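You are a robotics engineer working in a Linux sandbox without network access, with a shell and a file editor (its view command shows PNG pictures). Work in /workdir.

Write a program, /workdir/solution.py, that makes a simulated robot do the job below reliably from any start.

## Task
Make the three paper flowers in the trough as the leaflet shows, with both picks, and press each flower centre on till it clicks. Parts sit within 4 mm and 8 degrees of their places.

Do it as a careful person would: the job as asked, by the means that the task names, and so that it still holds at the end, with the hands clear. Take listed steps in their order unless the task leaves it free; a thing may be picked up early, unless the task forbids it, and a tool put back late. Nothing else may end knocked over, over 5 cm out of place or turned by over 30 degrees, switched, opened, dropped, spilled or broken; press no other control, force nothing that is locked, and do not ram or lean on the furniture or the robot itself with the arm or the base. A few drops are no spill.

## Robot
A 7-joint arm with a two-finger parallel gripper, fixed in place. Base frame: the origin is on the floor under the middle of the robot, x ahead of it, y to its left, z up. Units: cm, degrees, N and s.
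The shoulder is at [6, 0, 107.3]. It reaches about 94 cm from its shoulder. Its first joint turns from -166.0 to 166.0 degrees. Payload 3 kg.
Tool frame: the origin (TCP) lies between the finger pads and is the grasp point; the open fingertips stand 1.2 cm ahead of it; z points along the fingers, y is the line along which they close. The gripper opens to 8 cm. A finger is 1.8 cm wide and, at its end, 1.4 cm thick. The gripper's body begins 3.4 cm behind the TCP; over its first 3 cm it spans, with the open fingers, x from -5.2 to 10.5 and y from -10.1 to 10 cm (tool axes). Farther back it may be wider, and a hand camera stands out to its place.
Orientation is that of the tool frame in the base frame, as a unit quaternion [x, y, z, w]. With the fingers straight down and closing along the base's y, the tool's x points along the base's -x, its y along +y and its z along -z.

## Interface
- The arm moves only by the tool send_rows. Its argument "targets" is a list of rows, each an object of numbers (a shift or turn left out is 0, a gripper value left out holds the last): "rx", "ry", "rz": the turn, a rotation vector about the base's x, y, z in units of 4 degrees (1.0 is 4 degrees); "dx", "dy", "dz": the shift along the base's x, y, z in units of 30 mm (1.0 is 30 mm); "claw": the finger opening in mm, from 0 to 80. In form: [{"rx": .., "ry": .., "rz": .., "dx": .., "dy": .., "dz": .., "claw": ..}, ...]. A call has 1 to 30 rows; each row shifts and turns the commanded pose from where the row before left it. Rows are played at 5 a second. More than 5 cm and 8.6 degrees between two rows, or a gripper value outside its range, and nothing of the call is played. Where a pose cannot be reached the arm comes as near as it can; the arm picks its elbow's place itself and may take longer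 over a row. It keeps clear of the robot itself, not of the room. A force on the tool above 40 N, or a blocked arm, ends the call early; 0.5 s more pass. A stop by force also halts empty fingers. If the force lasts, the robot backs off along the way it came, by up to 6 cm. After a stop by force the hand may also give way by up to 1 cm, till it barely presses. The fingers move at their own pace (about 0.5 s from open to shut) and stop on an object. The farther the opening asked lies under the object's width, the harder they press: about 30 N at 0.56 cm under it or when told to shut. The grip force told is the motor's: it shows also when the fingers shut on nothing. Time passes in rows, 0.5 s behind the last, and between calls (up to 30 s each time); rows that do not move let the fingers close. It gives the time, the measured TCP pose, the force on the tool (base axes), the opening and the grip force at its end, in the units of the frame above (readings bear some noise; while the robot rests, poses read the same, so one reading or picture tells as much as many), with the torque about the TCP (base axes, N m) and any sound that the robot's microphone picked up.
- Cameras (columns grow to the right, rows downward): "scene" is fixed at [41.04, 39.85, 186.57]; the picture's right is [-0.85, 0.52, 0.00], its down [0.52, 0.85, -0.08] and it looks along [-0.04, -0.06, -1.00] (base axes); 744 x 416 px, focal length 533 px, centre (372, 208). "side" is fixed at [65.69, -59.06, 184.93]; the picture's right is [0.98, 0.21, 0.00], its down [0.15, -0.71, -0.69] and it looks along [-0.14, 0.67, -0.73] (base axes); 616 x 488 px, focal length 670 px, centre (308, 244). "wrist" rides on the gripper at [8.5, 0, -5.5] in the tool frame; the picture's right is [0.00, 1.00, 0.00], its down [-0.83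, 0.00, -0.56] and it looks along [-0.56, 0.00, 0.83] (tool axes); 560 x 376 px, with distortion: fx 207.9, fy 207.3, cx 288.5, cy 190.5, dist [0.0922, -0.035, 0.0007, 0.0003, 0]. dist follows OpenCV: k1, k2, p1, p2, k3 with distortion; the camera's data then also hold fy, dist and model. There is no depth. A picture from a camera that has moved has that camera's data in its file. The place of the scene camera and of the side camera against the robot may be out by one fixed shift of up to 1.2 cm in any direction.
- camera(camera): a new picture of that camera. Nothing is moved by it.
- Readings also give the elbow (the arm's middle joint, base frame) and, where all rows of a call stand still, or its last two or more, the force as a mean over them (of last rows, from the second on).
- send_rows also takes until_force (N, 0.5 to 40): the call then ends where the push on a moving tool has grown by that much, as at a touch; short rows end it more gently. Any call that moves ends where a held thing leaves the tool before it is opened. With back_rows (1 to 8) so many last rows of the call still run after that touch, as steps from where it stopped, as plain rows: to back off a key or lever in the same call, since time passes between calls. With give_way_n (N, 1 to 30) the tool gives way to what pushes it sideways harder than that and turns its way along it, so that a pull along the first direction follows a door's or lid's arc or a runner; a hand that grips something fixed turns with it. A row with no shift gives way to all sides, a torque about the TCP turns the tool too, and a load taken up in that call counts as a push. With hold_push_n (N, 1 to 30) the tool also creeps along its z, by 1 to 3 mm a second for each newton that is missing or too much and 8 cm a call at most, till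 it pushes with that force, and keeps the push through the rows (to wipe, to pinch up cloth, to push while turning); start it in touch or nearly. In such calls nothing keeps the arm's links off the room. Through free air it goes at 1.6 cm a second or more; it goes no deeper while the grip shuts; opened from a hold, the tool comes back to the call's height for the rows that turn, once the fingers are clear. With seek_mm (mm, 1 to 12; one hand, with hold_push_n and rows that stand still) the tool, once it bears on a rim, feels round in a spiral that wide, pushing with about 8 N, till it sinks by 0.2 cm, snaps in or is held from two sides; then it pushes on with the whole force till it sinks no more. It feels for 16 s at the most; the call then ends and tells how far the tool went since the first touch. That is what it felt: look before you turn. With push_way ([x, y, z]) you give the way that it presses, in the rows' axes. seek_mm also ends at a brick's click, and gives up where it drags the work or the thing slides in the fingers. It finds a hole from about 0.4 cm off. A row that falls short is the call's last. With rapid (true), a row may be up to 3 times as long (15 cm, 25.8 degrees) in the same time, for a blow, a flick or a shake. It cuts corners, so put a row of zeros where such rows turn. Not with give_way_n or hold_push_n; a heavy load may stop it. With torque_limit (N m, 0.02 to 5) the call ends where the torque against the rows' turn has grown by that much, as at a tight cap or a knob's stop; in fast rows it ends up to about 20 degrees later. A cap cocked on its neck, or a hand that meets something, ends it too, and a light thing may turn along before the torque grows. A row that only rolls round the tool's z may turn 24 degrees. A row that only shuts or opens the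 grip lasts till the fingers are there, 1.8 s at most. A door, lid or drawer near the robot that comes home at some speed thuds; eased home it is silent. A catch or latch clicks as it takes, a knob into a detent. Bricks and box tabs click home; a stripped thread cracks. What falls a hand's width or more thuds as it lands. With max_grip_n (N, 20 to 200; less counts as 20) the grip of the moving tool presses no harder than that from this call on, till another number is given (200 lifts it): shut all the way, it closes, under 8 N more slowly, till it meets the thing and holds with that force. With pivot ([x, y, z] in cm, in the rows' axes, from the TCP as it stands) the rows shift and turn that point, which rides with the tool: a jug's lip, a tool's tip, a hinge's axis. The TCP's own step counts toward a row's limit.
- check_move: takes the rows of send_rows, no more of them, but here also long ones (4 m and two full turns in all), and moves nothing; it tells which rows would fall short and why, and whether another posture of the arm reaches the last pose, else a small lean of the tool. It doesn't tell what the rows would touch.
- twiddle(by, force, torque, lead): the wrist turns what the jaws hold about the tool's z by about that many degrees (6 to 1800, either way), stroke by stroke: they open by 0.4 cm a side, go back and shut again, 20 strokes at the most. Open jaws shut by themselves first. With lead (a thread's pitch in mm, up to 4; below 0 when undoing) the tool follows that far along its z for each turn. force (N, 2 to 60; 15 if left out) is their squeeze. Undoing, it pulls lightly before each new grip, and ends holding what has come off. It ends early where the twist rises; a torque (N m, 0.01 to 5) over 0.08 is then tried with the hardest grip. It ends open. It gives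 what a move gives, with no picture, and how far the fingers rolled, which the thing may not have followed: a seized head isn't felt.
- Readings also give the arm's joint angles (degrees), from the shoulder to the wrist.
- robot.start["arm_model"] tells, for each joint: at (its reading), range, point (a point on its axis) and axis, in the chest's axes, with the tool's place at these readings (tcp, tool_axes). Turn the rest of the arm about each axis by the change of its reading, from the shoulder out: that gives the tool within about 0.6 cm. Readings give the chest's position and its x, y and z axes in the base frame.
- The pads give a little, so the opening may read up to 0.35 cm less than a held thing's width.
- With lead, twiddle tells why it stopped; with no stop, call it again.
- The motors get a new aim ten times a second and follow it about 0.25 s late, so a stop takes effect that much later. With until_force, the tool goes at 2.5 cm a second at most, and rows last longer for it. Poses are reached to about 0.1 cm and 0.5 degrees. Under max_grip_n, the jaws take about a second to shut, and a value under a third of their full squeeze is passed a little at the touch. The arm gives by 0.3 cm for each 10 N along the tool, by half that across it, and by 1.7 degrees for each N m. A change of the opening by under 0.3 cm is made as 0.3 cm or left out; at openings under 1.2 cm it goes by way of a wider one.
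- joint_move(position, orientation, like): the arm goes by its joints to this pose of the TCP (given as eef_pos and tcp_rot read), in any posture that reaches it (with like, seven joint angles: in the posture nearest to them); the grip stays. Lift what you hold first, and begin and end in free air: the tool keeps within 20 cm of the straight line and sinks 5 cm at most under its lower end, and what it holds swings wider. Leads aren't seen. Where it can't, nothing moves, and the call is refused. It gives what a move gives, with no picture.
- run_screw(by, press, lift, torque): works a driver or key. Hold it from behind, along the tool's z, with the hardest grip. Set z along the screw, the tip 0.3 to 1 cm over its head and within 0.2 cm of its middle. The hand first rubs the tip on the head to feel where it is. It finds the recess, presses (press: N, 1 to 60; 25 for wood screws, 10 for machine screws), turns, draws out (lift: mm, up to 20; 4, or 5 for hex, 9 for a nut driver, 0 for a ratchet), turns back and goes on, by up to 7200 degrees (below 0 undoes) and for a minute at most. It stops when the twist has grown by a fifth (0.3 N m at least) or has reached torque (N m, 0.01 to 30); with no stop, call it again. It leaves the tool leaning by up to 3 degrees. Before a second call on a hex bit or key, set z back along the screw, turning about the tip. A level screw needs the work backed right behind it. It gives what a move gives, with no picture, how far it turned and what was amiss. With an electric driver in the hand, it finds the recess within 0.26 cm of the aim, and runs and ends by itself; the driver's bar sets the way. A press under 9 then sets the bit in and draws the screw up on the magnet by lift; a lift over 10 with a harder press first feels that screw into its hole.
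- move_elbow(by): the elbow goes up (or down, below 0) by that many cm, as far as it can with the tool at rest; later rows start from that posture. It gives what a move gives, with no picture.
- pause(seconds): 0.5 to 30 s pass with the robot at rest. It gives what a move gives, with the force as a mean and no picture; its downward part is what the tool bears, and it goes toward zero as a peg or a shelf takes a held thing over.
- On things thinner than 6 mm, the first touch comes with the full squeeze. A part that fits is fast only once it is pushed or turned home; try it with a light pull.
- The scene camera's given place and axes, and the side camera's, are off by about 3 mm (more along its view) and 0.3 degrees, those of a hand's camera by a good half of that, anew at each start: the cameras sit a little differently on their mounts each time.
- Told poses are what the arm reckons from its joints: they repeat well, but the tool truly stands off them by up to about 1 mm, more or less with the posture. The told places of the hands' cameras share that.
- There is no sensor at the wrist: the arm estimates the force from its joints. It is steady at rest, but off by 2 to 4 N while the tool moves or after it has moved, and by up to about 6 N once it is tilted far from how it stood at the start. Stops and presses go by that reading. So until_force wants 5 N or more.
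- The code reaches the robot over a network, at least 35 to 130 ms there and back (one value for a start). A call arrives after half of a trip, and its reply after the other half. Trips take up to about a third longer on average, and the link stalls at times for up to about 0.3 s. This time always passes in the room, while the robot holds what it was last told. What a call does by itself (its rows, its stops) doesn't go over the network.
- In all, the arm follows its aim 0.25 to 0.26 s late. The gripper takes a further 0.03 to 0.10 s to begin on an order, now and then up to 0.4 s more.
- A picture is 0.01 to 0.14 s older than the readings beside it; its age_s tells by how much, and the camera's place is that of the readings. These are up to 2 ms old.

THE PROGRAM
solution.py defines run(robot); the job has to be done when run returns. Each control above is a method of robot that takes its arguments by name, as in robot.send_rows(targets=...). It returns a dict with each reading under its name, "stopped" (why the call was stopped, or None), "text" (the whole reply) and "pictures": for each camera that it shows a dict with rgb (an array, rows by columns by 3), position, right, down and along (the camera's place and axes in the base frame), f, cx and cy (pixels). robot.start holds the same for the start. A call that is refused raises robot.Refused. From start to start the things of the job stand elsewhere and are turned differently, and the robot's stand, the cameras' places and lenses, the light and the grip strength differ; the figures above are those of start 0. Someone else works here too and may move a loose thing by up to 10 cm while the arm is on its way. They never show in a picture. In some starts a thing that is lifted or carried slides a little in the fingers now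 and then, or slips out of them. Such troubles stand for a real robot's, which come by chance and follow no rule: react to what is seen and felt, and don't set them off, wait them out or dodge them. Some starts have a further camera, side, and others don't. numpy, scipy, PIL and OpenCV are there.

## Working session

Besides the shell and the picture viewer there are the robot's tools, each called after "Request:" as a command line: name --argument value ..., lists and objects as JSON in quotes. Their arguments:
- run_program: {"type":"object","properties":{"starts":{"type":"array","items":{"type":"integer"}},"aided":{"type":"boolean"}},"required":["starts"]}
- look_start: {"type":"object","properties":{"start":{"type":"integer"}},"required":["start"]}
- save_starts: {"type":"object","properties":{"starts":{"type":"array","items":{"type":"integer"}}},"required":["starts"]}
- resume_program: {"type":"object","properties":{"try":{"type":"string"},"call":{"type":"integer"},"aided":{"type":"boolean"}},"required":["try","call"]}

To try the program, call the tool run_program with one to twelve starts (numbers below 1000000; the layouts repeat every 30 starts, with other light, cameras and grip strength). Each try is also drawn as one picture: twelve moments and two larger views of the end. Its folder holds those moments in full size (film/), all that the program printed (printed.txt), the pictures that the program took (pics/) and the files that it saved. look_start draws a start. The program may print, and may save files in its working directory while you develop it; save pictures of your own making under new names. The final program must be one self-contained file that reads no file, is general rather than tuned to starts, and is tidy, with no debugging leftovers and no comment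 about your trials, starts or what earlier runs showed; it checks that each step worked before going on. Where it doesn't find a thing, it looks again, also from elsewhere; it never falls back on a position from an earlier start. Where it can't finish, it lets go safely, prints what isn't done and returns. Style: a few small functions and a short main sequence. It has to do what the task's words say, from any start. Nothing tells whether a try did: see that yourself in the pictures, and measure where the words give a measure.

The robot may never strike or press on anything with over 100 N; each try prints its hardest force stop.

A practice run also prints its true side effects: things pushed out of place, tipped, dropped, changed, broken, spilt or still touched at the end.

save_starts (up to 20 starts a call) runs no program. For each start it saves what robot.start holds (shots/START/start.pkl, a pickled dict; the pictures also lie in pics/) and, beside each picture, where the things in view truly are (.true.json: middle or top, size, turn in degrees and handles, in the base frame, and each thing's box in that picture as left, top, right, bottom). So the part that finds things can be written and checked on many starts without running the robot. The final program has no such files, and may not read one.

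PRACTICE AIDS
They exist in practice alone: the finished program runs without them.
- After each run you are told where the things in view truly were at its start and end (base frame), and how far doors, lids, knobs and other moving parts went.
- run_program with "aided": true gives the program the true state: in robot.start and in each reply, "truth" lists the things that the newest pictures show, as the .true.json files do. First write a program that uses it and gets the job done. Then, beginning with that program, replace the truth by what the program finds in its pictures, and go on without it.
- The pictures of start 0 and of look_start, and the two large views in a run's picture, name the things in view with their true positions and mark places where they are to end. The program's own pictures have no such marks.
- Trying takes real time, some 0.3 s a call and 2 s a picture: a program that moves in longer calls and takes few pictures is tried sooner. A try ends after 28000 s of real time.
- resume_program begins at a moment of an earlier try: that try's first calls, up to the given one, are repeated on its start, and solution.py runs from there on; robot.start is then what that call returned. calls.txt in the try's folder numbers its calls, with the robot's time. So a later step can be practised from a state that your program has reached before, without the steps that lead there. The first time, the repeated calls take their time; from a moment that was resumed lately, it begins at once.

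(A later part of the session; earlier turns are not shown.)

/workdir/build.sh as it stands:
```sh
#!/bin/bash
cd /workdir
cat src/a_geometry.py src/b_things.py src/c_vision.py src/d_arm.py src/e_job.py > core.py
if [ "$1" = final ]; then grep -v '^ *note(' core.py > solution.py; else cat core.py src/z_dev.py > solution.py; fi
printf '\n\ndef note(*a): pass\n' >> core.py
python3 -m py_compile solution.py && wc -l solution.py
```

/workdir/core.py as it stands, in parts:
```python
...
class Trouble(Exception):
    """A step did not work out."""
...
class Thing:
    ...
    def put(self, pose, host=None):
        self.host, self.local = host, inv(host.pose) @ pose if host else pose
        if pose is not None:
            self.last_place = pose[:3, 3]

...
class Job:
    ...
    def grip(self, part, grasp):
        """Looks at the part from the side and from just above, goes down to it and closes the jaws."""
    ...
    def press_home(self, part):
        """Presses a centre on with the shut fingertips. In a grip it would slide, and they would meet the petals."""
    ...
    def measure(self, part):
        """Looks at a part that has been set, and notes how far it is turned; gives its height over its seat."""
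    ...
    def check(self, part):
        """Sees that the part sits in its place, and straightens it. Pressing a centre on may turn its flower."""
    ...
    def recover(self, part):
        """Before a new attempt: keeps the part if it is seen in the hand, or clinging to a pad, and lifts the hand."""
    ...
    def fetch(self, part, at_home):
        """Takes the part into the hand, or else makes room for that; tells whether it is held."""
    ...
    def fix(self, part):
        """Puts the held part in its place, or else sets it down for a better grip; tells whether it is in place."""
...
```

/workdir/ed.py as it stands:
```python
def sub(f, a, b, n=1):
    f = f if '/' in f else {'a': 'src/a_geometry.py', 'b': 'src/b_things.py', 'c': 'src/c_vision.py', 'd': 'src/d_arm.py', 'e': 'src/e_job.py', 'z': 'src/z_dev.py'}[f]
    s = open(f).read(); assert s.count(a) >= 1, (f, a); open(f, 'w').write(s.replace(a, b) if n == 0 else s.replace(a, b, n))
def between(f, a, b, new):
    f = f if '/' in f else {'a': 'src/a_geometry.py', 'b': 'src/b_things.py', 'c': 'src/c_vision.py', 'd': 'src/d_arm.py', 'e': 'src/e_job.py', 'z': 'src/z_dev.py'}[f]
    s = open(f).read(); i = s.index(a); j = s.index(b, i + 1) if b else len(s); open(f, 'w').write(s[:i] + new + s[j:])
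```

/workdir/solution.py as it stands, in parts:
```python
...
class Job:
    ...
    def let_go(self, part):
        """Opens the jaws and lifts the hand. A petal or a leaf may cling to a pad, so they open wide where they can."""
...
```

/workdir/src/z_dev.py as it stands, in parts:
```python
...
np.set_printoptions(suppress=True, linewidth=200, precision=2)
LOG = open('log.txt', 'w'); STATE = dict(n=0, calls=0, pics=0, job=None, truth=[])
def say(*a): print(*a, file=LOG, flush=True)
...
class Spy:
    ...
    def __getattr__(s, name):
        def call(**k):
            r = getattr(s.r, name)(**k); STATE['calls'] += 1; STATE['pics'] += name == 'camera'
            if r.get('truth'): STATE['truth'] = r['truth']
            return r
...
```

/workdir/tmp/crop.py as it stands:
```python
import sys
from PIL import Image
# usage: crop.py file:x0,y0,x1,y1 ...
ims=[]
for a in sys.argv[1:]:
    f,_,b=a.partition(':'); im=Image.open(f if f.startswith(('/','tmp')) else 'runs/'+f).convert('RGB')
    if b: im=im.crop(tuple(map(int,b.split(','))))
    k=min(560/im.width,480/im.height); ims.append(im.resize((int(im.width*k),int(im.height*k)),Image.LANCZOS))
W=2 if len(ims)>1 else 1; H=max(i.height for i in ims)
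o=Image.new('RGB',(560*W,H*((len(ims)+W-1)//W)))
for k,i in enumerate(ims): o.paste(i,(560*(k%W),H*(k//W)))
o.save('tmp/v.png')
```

View /workdir/runs/053_start1/film.png

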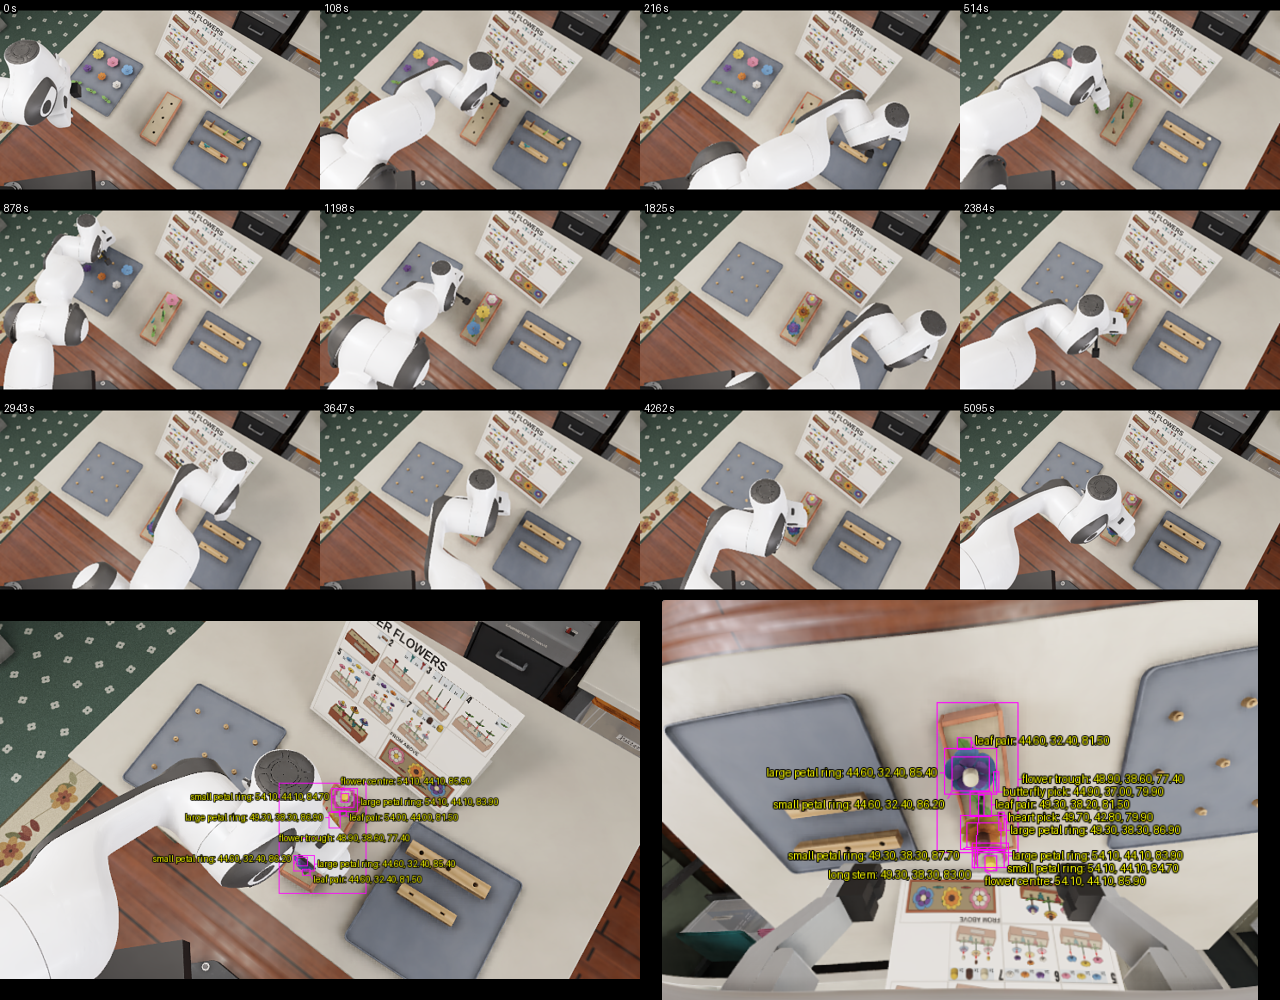

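```bash
cd /workdir && sed -n 1535,1665p runs/053_start1/log.txt | grep -v "^    #" | cut -c1-170; ls -la --time-style=full-iso runs/053_start1/ | head -8; ls -la --time-style=full-iso runs/053_start1/log.txt runs/053_start1/d00*
```

```text
 p307 rest brown centre 0.61 [-0.04 -0.    1.9 ] change [-0.04 -0.    0.  ] 
 p308 held brown centre 0.83 [-0.04 -0.    1.93] change [-0.   -0.    0.03] [ 0.04 -0.    0.14] 
 p308 base trough 0.99 [48.92 38.57 75.  ] yaw -129.3 tilt 0.0 | err [ 0.02 -0.03  0.02] yaw -0.3 true tilt 0
 p308 stem dark green stem 0.95 [49.38 38.19 77.1 ] yaw -129.3 tilt 0.1 | err [ 0.08 -0.11  0.  ] yaw -0.0 true tilt 0
DROP brown centre [49.38 38.16 92.43] # 1619 p 308
 p309 held brown centre 0.72 [-0.04  0.    2.46] change [0.   0.01 0.54] [-0.15  0.01 -0.09] 
TROUBLE the brown centre is not in the hand
 p310 held brown centre 0.70 [-0.04  0.01  2.46] change [0.   0.01 0.53] [-0.33  0.01 -0.02] 
 p311 racks 0.98 [70.05 19.42 74.97] yaw 138.9 tilt 0.0 
 p313 found brown centre 0.06 [47.28 12.43 76.77] yaw -0.2 tilt 0.0 
 p313 found cream centre 0.18 [72.73 38.71 76.31] yaw -130.4 tilt 90.0 
 p315 found brown centre 0.07 [49.14  9.11 76.49] yaw 140.3 tilt 90.0 
 p315 found cream centre 0.18 [70.98 38.84 77.42] yaw 49.9 tilt 90.0 
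 p317 found brown centre 0.12 [53.01  6.4  75.52] yaw -44.6 tilt 90.0 
 p317 found cream centre 0.09 [65.75  1.74 74.74] yaw -1.8 tilt 0.0 
 p319 close brown centre 0.20 [52.84  6.21 74.52] yaw -1.3 tilt 0.1 
 p321 found brown centre 0.00 [57.81 42.23 76.3 ] yaw -0.1 tilt 0.0 
 p321 found cream centre 0.76 [85.2  24.35 75.33] yaw 4.0 tilt 0.1 
 p323 found brown centre 0.06 [31.93 29.34 80.17] yaw 45.0 tilt 90.0 
 p323 found cream centre 0.15 [68.73 39.86 74.74] yaw -0.5 tilt 0.0 
 p325 found brown centre 0.16 [84.2  -8.66 75.41] yaw -47.6 tilt 90.0 
 p325 found cream centre 0.11 [ 75.99 -14.24  75.21] yaw -44.4 tilt 90.0 
 p327 close brown centre 0.47 [83.22 -9.77 75.18] yaw 134.2 tilt 90.0 
 p329 found brown centre 0.05 [96.44  3.78 75.56] yaw -49.0 tilt 90.0 
 p329 found cream centre 0.83 [85.07 24.29 75.43] yaw 0.3 tilt 0.0 
 p331 found brown centre 0.07 [19.34 40.54 76.98] yaw 45.7 tilt 90.0 
 p331 found cream centre 0.09 [41.7  69.63 76.75] yaw -137.4 tilt 90.0 
 p333 found brown centre 0.14 [ 5.72 54.45 75.99] yaw -42.5 tilt 90.0 
 p333 found cream centre 0.15 [25.88 83.   76.51] yaw 42.7 tilt 90.0 
 p335 close brown centre 0.29 [ 4.04 53.1  76.09] yaw 122.6 tilt 90.0 
 p337 found brown centre 0.11 [44.69 26.89 76.97] yaw 144.8 tilt 90.0 
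 p337 found cream centre 0.19 [71.83 38.19 77.4 ] yaw -126.0 tilt 90.0 
 p339 close brown centre 0.50 [44.26 27.87 76.65] yaw 84.9 tilt 90.0 
 p341 found brown centre 0.13 [45.03 28.67 75.55] yaw -38.0 tilt 90.0 
 p341 found cream centre 0.18 [72.09 39.66 76.14] yaw 43.4 tilt 90.0 
 p343 close brown centre 0.50 [45.04 27.58 75.63] yaw -127.5 tilt 90.0 
 p345 found brown centre 0.21 [44.07 28.31 75.92] yaw 50.5 tilt 90.1 
 p345 found cream centre 0.14 [44.45 28.84 79.8 ] yaw 4.7 tilt 0.0 
 p347 close brown centre 0.52 [45.12 27.57 75.64] yaw -124.6 tilt 90.0 
#1725 PLAN brown centre 35.00 None
draw 180 1.4
#1725 PLAN brown centre 35.00 None
draw 140 1.4
#1725 PLAN brown centre 35.00 None
draw -140 1.4
#1725 PLAN brown centre 35.00 None
draw 90 1.4
#1725 PLAN brown centre 35.00 None
draw -90 1.4
#1725 PLAN brown centre 35.00 None
#1725 PLAN brown centre 35.00 None
TROUBLE no room to take the brown centre
 p348 racks 0.98 [70.09 19.44 74.98] yaw 138.9 tilt 0.0 
 p350 found brown centre 0.16 [32.02 27.32 76.09] yaw -46.5 tilt 90.2 
total 77316
drwxr-xr-x   4 agent agent   36864 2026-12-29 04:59:46.591381291 +0000 .
drwxr-xr-x 182 agent agent    4096 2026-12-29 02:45:39.467742678 +0000 ..
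-rw-r--r--   1 agent agent   79307 1970-01-01 00:00:00.000000000 +0000 calls.txt
-rw-r--r--   1 agent agent  128082 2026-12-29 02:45:44.979742431 +0000 d002_table.jpg
-rw-r--r--   1 agent agent  123656 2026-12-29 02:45:49.421266579 +0000 d003_leaflet.jpg
-rw-r--r--   1 agent agent  114532 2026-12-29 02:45:53.203794883 +0000 d004_trough.jpg
-rw-r--r--   1 agent agent  100644 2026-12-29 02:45:59.838063873 +0000 d006_close_red_pick.jpg
-rw-r--r-- 1 agent agent 128082 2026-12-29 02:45:44.979742431 +0000 runs/053_start1/d002_table.jpg
-rw-r--r-- 1 agent agent 123656 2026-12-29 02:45:49.421266579 +0000 runs/053_start1/d003_leaflet.jpg
-rw-r--r-- 1 agent agent 114532 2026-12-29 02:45:53.203794883 +0000 runs/053_start1/d004_trough.jpg
-rw-r--r-- 1 agent agent 100644 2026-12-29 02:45:59.838063873 +0000 runs/053_start1/d006_close_red_pick.jpg
-rw-r--r-- 1 agent agent 100256 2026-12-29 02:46:02.597368067 +0000 runs/053_start1/d007_close_red_pick.jpg
-rw-r--r-- 1 agent agent 118311 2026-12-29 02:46:25.829576187 +0000 runs/053_start1/d009_held.jpg
-rw-r--r-- 1 agent agent 263272 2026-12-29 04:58:08.124823590 +0000 runs/053_start1/log.txt
```

```bash
cd /workdir && ls -la --time-style=full-iso runs/053_start1/d*.jpg | awk '{print $7, $9}' | sed 's/\.[0-9]* / /' | awk 'NR%25==1' ; nproc; uptime; python3 tmp/crop.py runs/053_start1/d309_held.jpg runs/053_start1/d347_close_brown_centre.jpg 2>&1 | tail -1
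```

```text
02:45:44 runs/053_start1/d002_table.jpg
02:49:06 runs/053_start1/d031_found_brown_centre.jpg
02:51:32 runs/053_start1/d049_place.jpg
02:53:54 runs/053_start1/d068_check_light_green_stem.jpg
02:57:49 runs/053_start1/d101_close_green_leaves.jpg
03:03:32 runs/053_start1/d136_place.jpg
03:07:40 runs/053_start1/d163_close_yellow_ring.jpg
03:10:09 runs/053_start1/d182_held.jpg
03:11:33 runs/053_start1/d200_held.jpg
03:14:33 runs/053_start1/d224_held.jpg
03:17:51 runs/053_start1/d249_held.jpg
03:20:34 runs/053_start1/d275_close_yellow_centre.jpg
03:24:57 runs/053_start1/d302_found_brown_centre.jpg
03:28:45 runs/053_start1/d331_found_brown_centre.jpg
03:34:14 runs/053_start1/d362_found_cream_centre.jpg
03:39:45 runs/053_start1/d393_found_brown_centre.jpg
03:46:54 runs/053_start1/d422_found_cream_centre.jpg
03:54:08 runs/053_start1/d453_found_brown_centre.jpg
03:59:38 runs/053_start1/d484_found_brown_centre.jpg
04:05:38 runs/053_start1/d513_found_cream_centre.jpg
04:12:00 runs/053_start1/d544_found_cream_centre.jpg
04:17:09 runs/053_start1/d578_close_brown_centre.jpg
04:22:54 runs/053_start1/d609_close_brown_centre.jpg
04:29:17 runs/053_start1/d640_close_brown_centre.jpg
04:35:10 runs/053_start1/d671_close_cream_centre.jpg
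04:43:08 runs/053_start1/d705_found_cream_centre.jpg
04:55:16 runs/053_start1/d743_close_cream_centre.jpg
2
 05:03:02 up  2:25,  0 users,  load average: 0.03, 0.08, 0.17
FileNotFoundError: [Errno 2] No such file or directory: 'runs/runs/053_start1/d309_held.jpg'
```

```bash
cd /workdir && cat tmp/natdrops.py; grep -h -c "left the tool" runs/049_*/log.txt runs/051_*/log.txt | tr '\n' ' '; echo; for f in runs/049_*/log.txt runs/051_*/log.txt; do grep -n "left the tool\|TROUBLE" $f | cut -c1-150 | sed "s|^|${f:5:12} |"; done | grep -v "did not go on" | head -60; python3 tmp/crop.py 053_start1/d309_held.jpg 053_start1/d347_close_brown_centre.jpg
```

```text
import glob,re,sys
for d in sorted(glob.glob('runs/0[2-9]*')):
    try: L=open(d+'/log.txt').read().split('\n')
    except: continue
    if any(l.startswith('DROP') for l in L): continue
    part=None;last=None
    for i,l in enumerate(L):
        m=re.search(r' rest (.*?) \d',l)
        if m: part=m.group(1); n=0; p0=re.search(r'\[(.*?)\]',L[i-1]); p0=[float(x) for x in p0.group(1).split()] if p0 else None; seen=False
        if part and 'left the tool' in l and not seen:
            p=[float(x) for x in re.search(r'\[(.*?)\]',l).group(1).split()]; seen=True
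            print(d[5:],part,'dz %.1f dxy %.1f'%(p[2]-p0[2],((p[0]-p0[0])**2+(p[1]-p0[1])**2)**.5))
        if part and l.startswith('TROUBLE') and 'not in the hand' in l and not seen: print(d[5:],part,'silent'); seen=True
0 2 0 0 0 0 0 0 0 0 1 0 1 0 3 
049_start132 361:TROUBLE the green leaves is not in its place
049_start132 417:TROUBLE the green leaves was not found
049_start132 476:TROUBLE the green leaves was not found
049_start132 485:TROUBLE a pose is out of reach
049_start132 546:TROUBLE the green leaves was not found
049_start132 608:TROUBLE the green leaves was not found
049_start132 617:TROUBLE a pose is out of reach
049_start132 624:TROUBLE a pose is out of reach
049_start132 631:TROUBLE a pose is out of reach
049_start133 87:TROUBLE the teal pick did not go in
049_start133 108:TROUBLE the teal pick did not go in
049_start133 801:    #593 t752 n13 [62.72 12.44 80.95] h59 e[0. 0. 0.] F[-0.8, 0.5, -1.5] gap 0.44 0.0 stopped in row 6: the held thing left the tool; the commande
049_start133 806:TROUBLE the yellow centre is not in the hand
049_start133 836:    #626 t802 n10 [57.34 19.08 81.08] h65 e[0. 0. 0.] F[-1.2, -0.4, -0.1] gap 0.44 0.0 stopped in row 6: the held thing left the tool; the command
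049_start133 842:TROUBLE the yellow centre is not in the hand
049_start139 92:TROUBLE the teal pick did not go in
049_start139 108:TROUBLE the teal pick did not go in
049_start139 137:TROUBLE the teal pick did not go in
049_start139 157:TROUBLE the teal pick did not go in
049_start139 183:TROUBLE the teal pick did not go in
049_start139 199:TROUBLE the teal pick did not go in
049_start139 223:TROUBLE the teal pick did not go in
049_start139 244:TROUBLE the teal pick did not go in
049_start139 269:TROUBLE the teal pick did not go in
049_start141 875:TROUBLE a pose is out of reach
049_start142 308:    #219 t292 n5 [13.03 55.72 80.87] h138 e[0. 0. 0.] F[-0.9, 1.0, -0.3] gap 0.21 0.1 stopped in row 5: the held thing left the tool; the commande
049_start142 315:TROUBLE the green leaves is not in the hand
051_start132 72:    #55 t62 n4 [56.5  28.41 84.69] h42 e[0. 0. 0.] F[-0.8, 0.4, -1.5] gap 1.58 0.1 stopped in row 4: the held thing left the tool; the commanded po
051_start132 78:TROUBLE the teal pick is not in the hand
051_start132 120:TROUBLE the teal pick is no longer where it was
051_start132 154:TROUBLE the teal pick is no longer where it was
051_start132 188:TROUBLE the teal pick is no longer where it was
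051_start132 306:TROUBLE the jaws missed the teal pick
051_start132 336:TROUBLE the jaws missed the teal pick
051_start132 399:TROUBLE the hand met something
051_start141 832:    #726 t842 n5 [60.23  8.4  81.06] h45 e[0. 0. 0.] F[-0.6, 2.0, -1.1] gap 0.93 0.0 stopped in row 5: the held thing left the tool; the commanded
051_start141 838:TROUBLE the yellow centre is not in the hand
051_start141 868:    #760 t895 n5 [57.6  22.74 81.06] h62 e[0. 0. 0.] F[-0.4, -0.8, -0.3] gap 0.85 0.1 stopped in row 5: the held thing left the tool; the commande
051_start141 873:TROUBLE the yellow centre is not in the hand
051_start141 937:    #834 t1008 n6 [55.85 14.99 81.11] h55 e[0. 0. 0.] F[-0.1, -0.2, 1.0] gap 1.0 2.6 stopped in row 4: the held thing left the tool; the commanded
051_start141 942:TROUBLE the yellow centre is not in the hand
```

View /workdir/tmp/v.png

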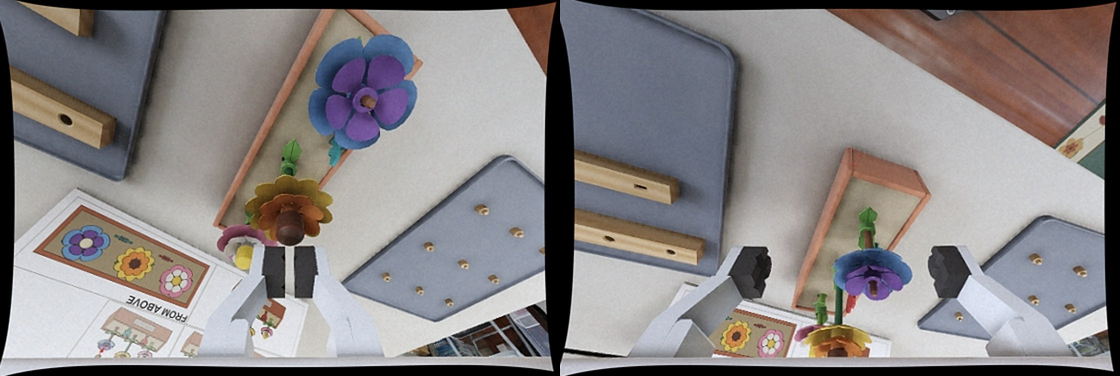

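```bash
cd /workdir && python3 tmp/natdrops.py | awk '{$1=$1};1' | tail -60
```

```text
027_start4 green leaves dz 14.2 dxy 0.1
027_start4 orange ring dz 11.0 dxy 34.4
027_start5 pink ring silent
027_start5 pink ring silent
027_start5 pink ring silent
027_start5 pink ring silent
027_start5 pink ring silent
027_start5 pink ring silent
027_start6 light brown stem dz 15.0 dxy 14.6
027_start7 yellow ring dz -0.0 dxy 17.0
027_start7 blue ring dz 0.4 dxy 8.9
027_start7 orange ring silent
027_start7 orange ring silent
027_start7 orange ring silent
027_start7 orange ring silent
027_start7 orange ring silent
027_start7 orange ring silent
027_start8 pink ring dz 0.0 dxy 8.6
034_start0 orange ring dz 0.0 dxy 8.5
034_start0 purple ring dz 0.8 dxy 0.0
034_start16 pink ring dz 0.0 dxy 8.5
034_start16 orange ring dz 0.0 dxy 8.6
034_start21 blue ring dz 0.5 dxy 9.1
034_start21 white ring dz -0.1 dxy 8.6
034_start3 green leaves dz 11.9 dxy 0.0
036_start74 green leaves dz 0.0 dxy 19.5
036_start80 green leaves dz -0.0 dxy 19.5
038_start62 green leaves dz 14.3 dxy 9.2
038_start66 cream centre dz 14.9 dxy 8.5
038_start68 pink ring dz 0.0 dxy 8.5
038_start68 yellow ring dz 0.0 dxy 17.0
038_start84 blue ring silent
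039_start108 green leaves dz -0.1 dxy 19.4
039_start66 green leaves dz 3.6 dxy 0.0
039_start87 yellow ring dz 0.0 dxy 17.1
043_start121 green leaves dz 3.7 dxy 9.9
043_start122 yellow ring dz -0.0 dxy 17.1
043_start123 yellow ring silent
043_start126 white ring silent
043_start127 white ring silent
043_start128 purple ring silent
049_start133 yellow centre dz 3.6 dxy 14.8
049_start133 yellow centre dz 3.7 dxy 15.6
049_start142 green leaves dz 3.7 dxy 0.1
051_start132 teal pick dz 3.6 dxy 9.8
051_start141 yellow centre dz 3.7 dxy 0.0
051_start141 yellow centre dz 3.7 dxy 14.5
051_start141 yellow centre dz 3.7 dxy 10.6
```

```bash
cd /workdir && cat > tmp/p53.py <<'E'
from ed import sub
sub('e', """                if part.local is not None:
                    return
        raise Trouble(f'the {part.name} was not found')""", """                if part.local is not None:
                    return
            if part.taken:
                part.put(part.base.pose @ part.seat, part.base)
                if self.measure(part) < np.inf:
                    return
                part.put(None)
        raise Trouble(f'the {part.name} was not found')""")
sub('e', '"""Looks for the part where the kit keeps it, and failing that all over the table."""',
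    '"""Looks for the part where the kit keeps it; failing that, all over the table and in its place."""')
sub('e', """                part.put(None)
                raise Trouble(f'the {part.name} is no longer where it was')""", """                raise Trouble(f'the {part.name} is no longer where it was')""")
sub('e', """        arm = self.arm
        self.grip(part, grasp)
""", """        arm = self.arm
        part.put(part.pose)
        self.grip(part, grasp)
""")
sub('e', """        if not results:
            part.put(None)
            raise Trouble(f'the {part.name} is not in its place')
""", """        if not results:
            return np.inf
""")
sub('e', """            height = self.measure(part)
            if height > 0.3:
""", """            height = 0 if part.kind == 'centre' else self.measure(part)
            if height == np.inf:
                part.put(None)
                raise Trouble(f'the {part.name} is not in its place')
            if height > 0.3:
""")
sub('e', """        arm.clicked = False
        if part.offset:""", """        if part.offset:""")
sub('e', """            self.press_home(part)
        self.check(part)
        return True""", """            self.press_home(part)
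        return True""")
sub('e', """        for attempt in range(13):
            try:
                if attempt:
                    self.recover(part)
                if (self.held or self.fetch(part, attempt % 3 < 2 and not part.taken)) and self.fix(part):
                    break
""", """        self.arm.clicked = False
        for attempt in range(13):
            try:
                if attempt:
                    self.recover(part)
                fast = self.arm.clicked and part.kind == 'centre' and part.host
                if fast or (self.held or self.fetch(part, attempt % 3 < 2 and not part.taken)) and self.fix(part):
                    self.check(part)
                    break
""")
E
python3 tmp/p53.py && python3 - <<'E'
s=open('src/z_dev.py').read()
s=s.replace("        def call(**k):\n", "        def call(**k):\n            if STATE['pics'] > CAP and name == 'camera': raise s.Refused('too many pictures')\n").replace("LOG = open(", "CAP = 400\nLOG = open(")
open('src/z_dev.py','w').write(s)
E
grep -h "click\|snap" runs/049_*/log.txt | sed 's/.*gap//' | cut -c1-140 | awk '{$1="";$2="";print}' | sort | uniq -c | sort -rn | head; grep -h "pics" runs/049_*/printed.txt; ./build.sh
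```

```text
     30   heard: snap
calls 598 pics 224 cpu 33 done 6
calls 832 pics 209 cpu 54 done 17
calls 1107 pics 205 cpu 68 done 17
calls 745 pics 185 cpu 41 done 17
calls 776 pics 178 cpu 41 done 17
calls 811 pics 188 cpu 40 done 17
calls 849 pics 191 cpu 40 done 17
calls 200 pics 56 cpu 7 done 1
calls 851 pics 182 cpu 45 done 17
calls 970 pics 220 cpu 61 done 17
calls 796 pics 201 cpu 55 done 17
calls 732 pics 184 cpu 42 done 17
1464 solution.py
```

```bash
cd /workdir && cat > tmp/p54.py <<'E'
from ed import sub
sub('e', """                fast = self.arm.clicked and part.kind == 'centre' and part.host
                if fast or (self.held or self.fetch(part, attempt % 3 < 2 and not part.taken)) and self.fix(part):
""", """                at_home = attempt % 3 < 2 and not part.taken
                if self.arm.clicked or (self.held or self.fetch(part, at_home)) and self.fix(part):
""")
sub('e', """        self.let_go(part)
        part.put(part.base.pose @ part.seat, part.base)
""", """        part.put(part.base.pose @ part.seat, part.base)
        self.let_go(part)
""")
E
python3 tmp/p54.py && ./build.sh && python3 -m pyflakes solution.py 2>&1 | head -5
```

```text
1464 solution.py
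python3.13: No module named pyflakes
```

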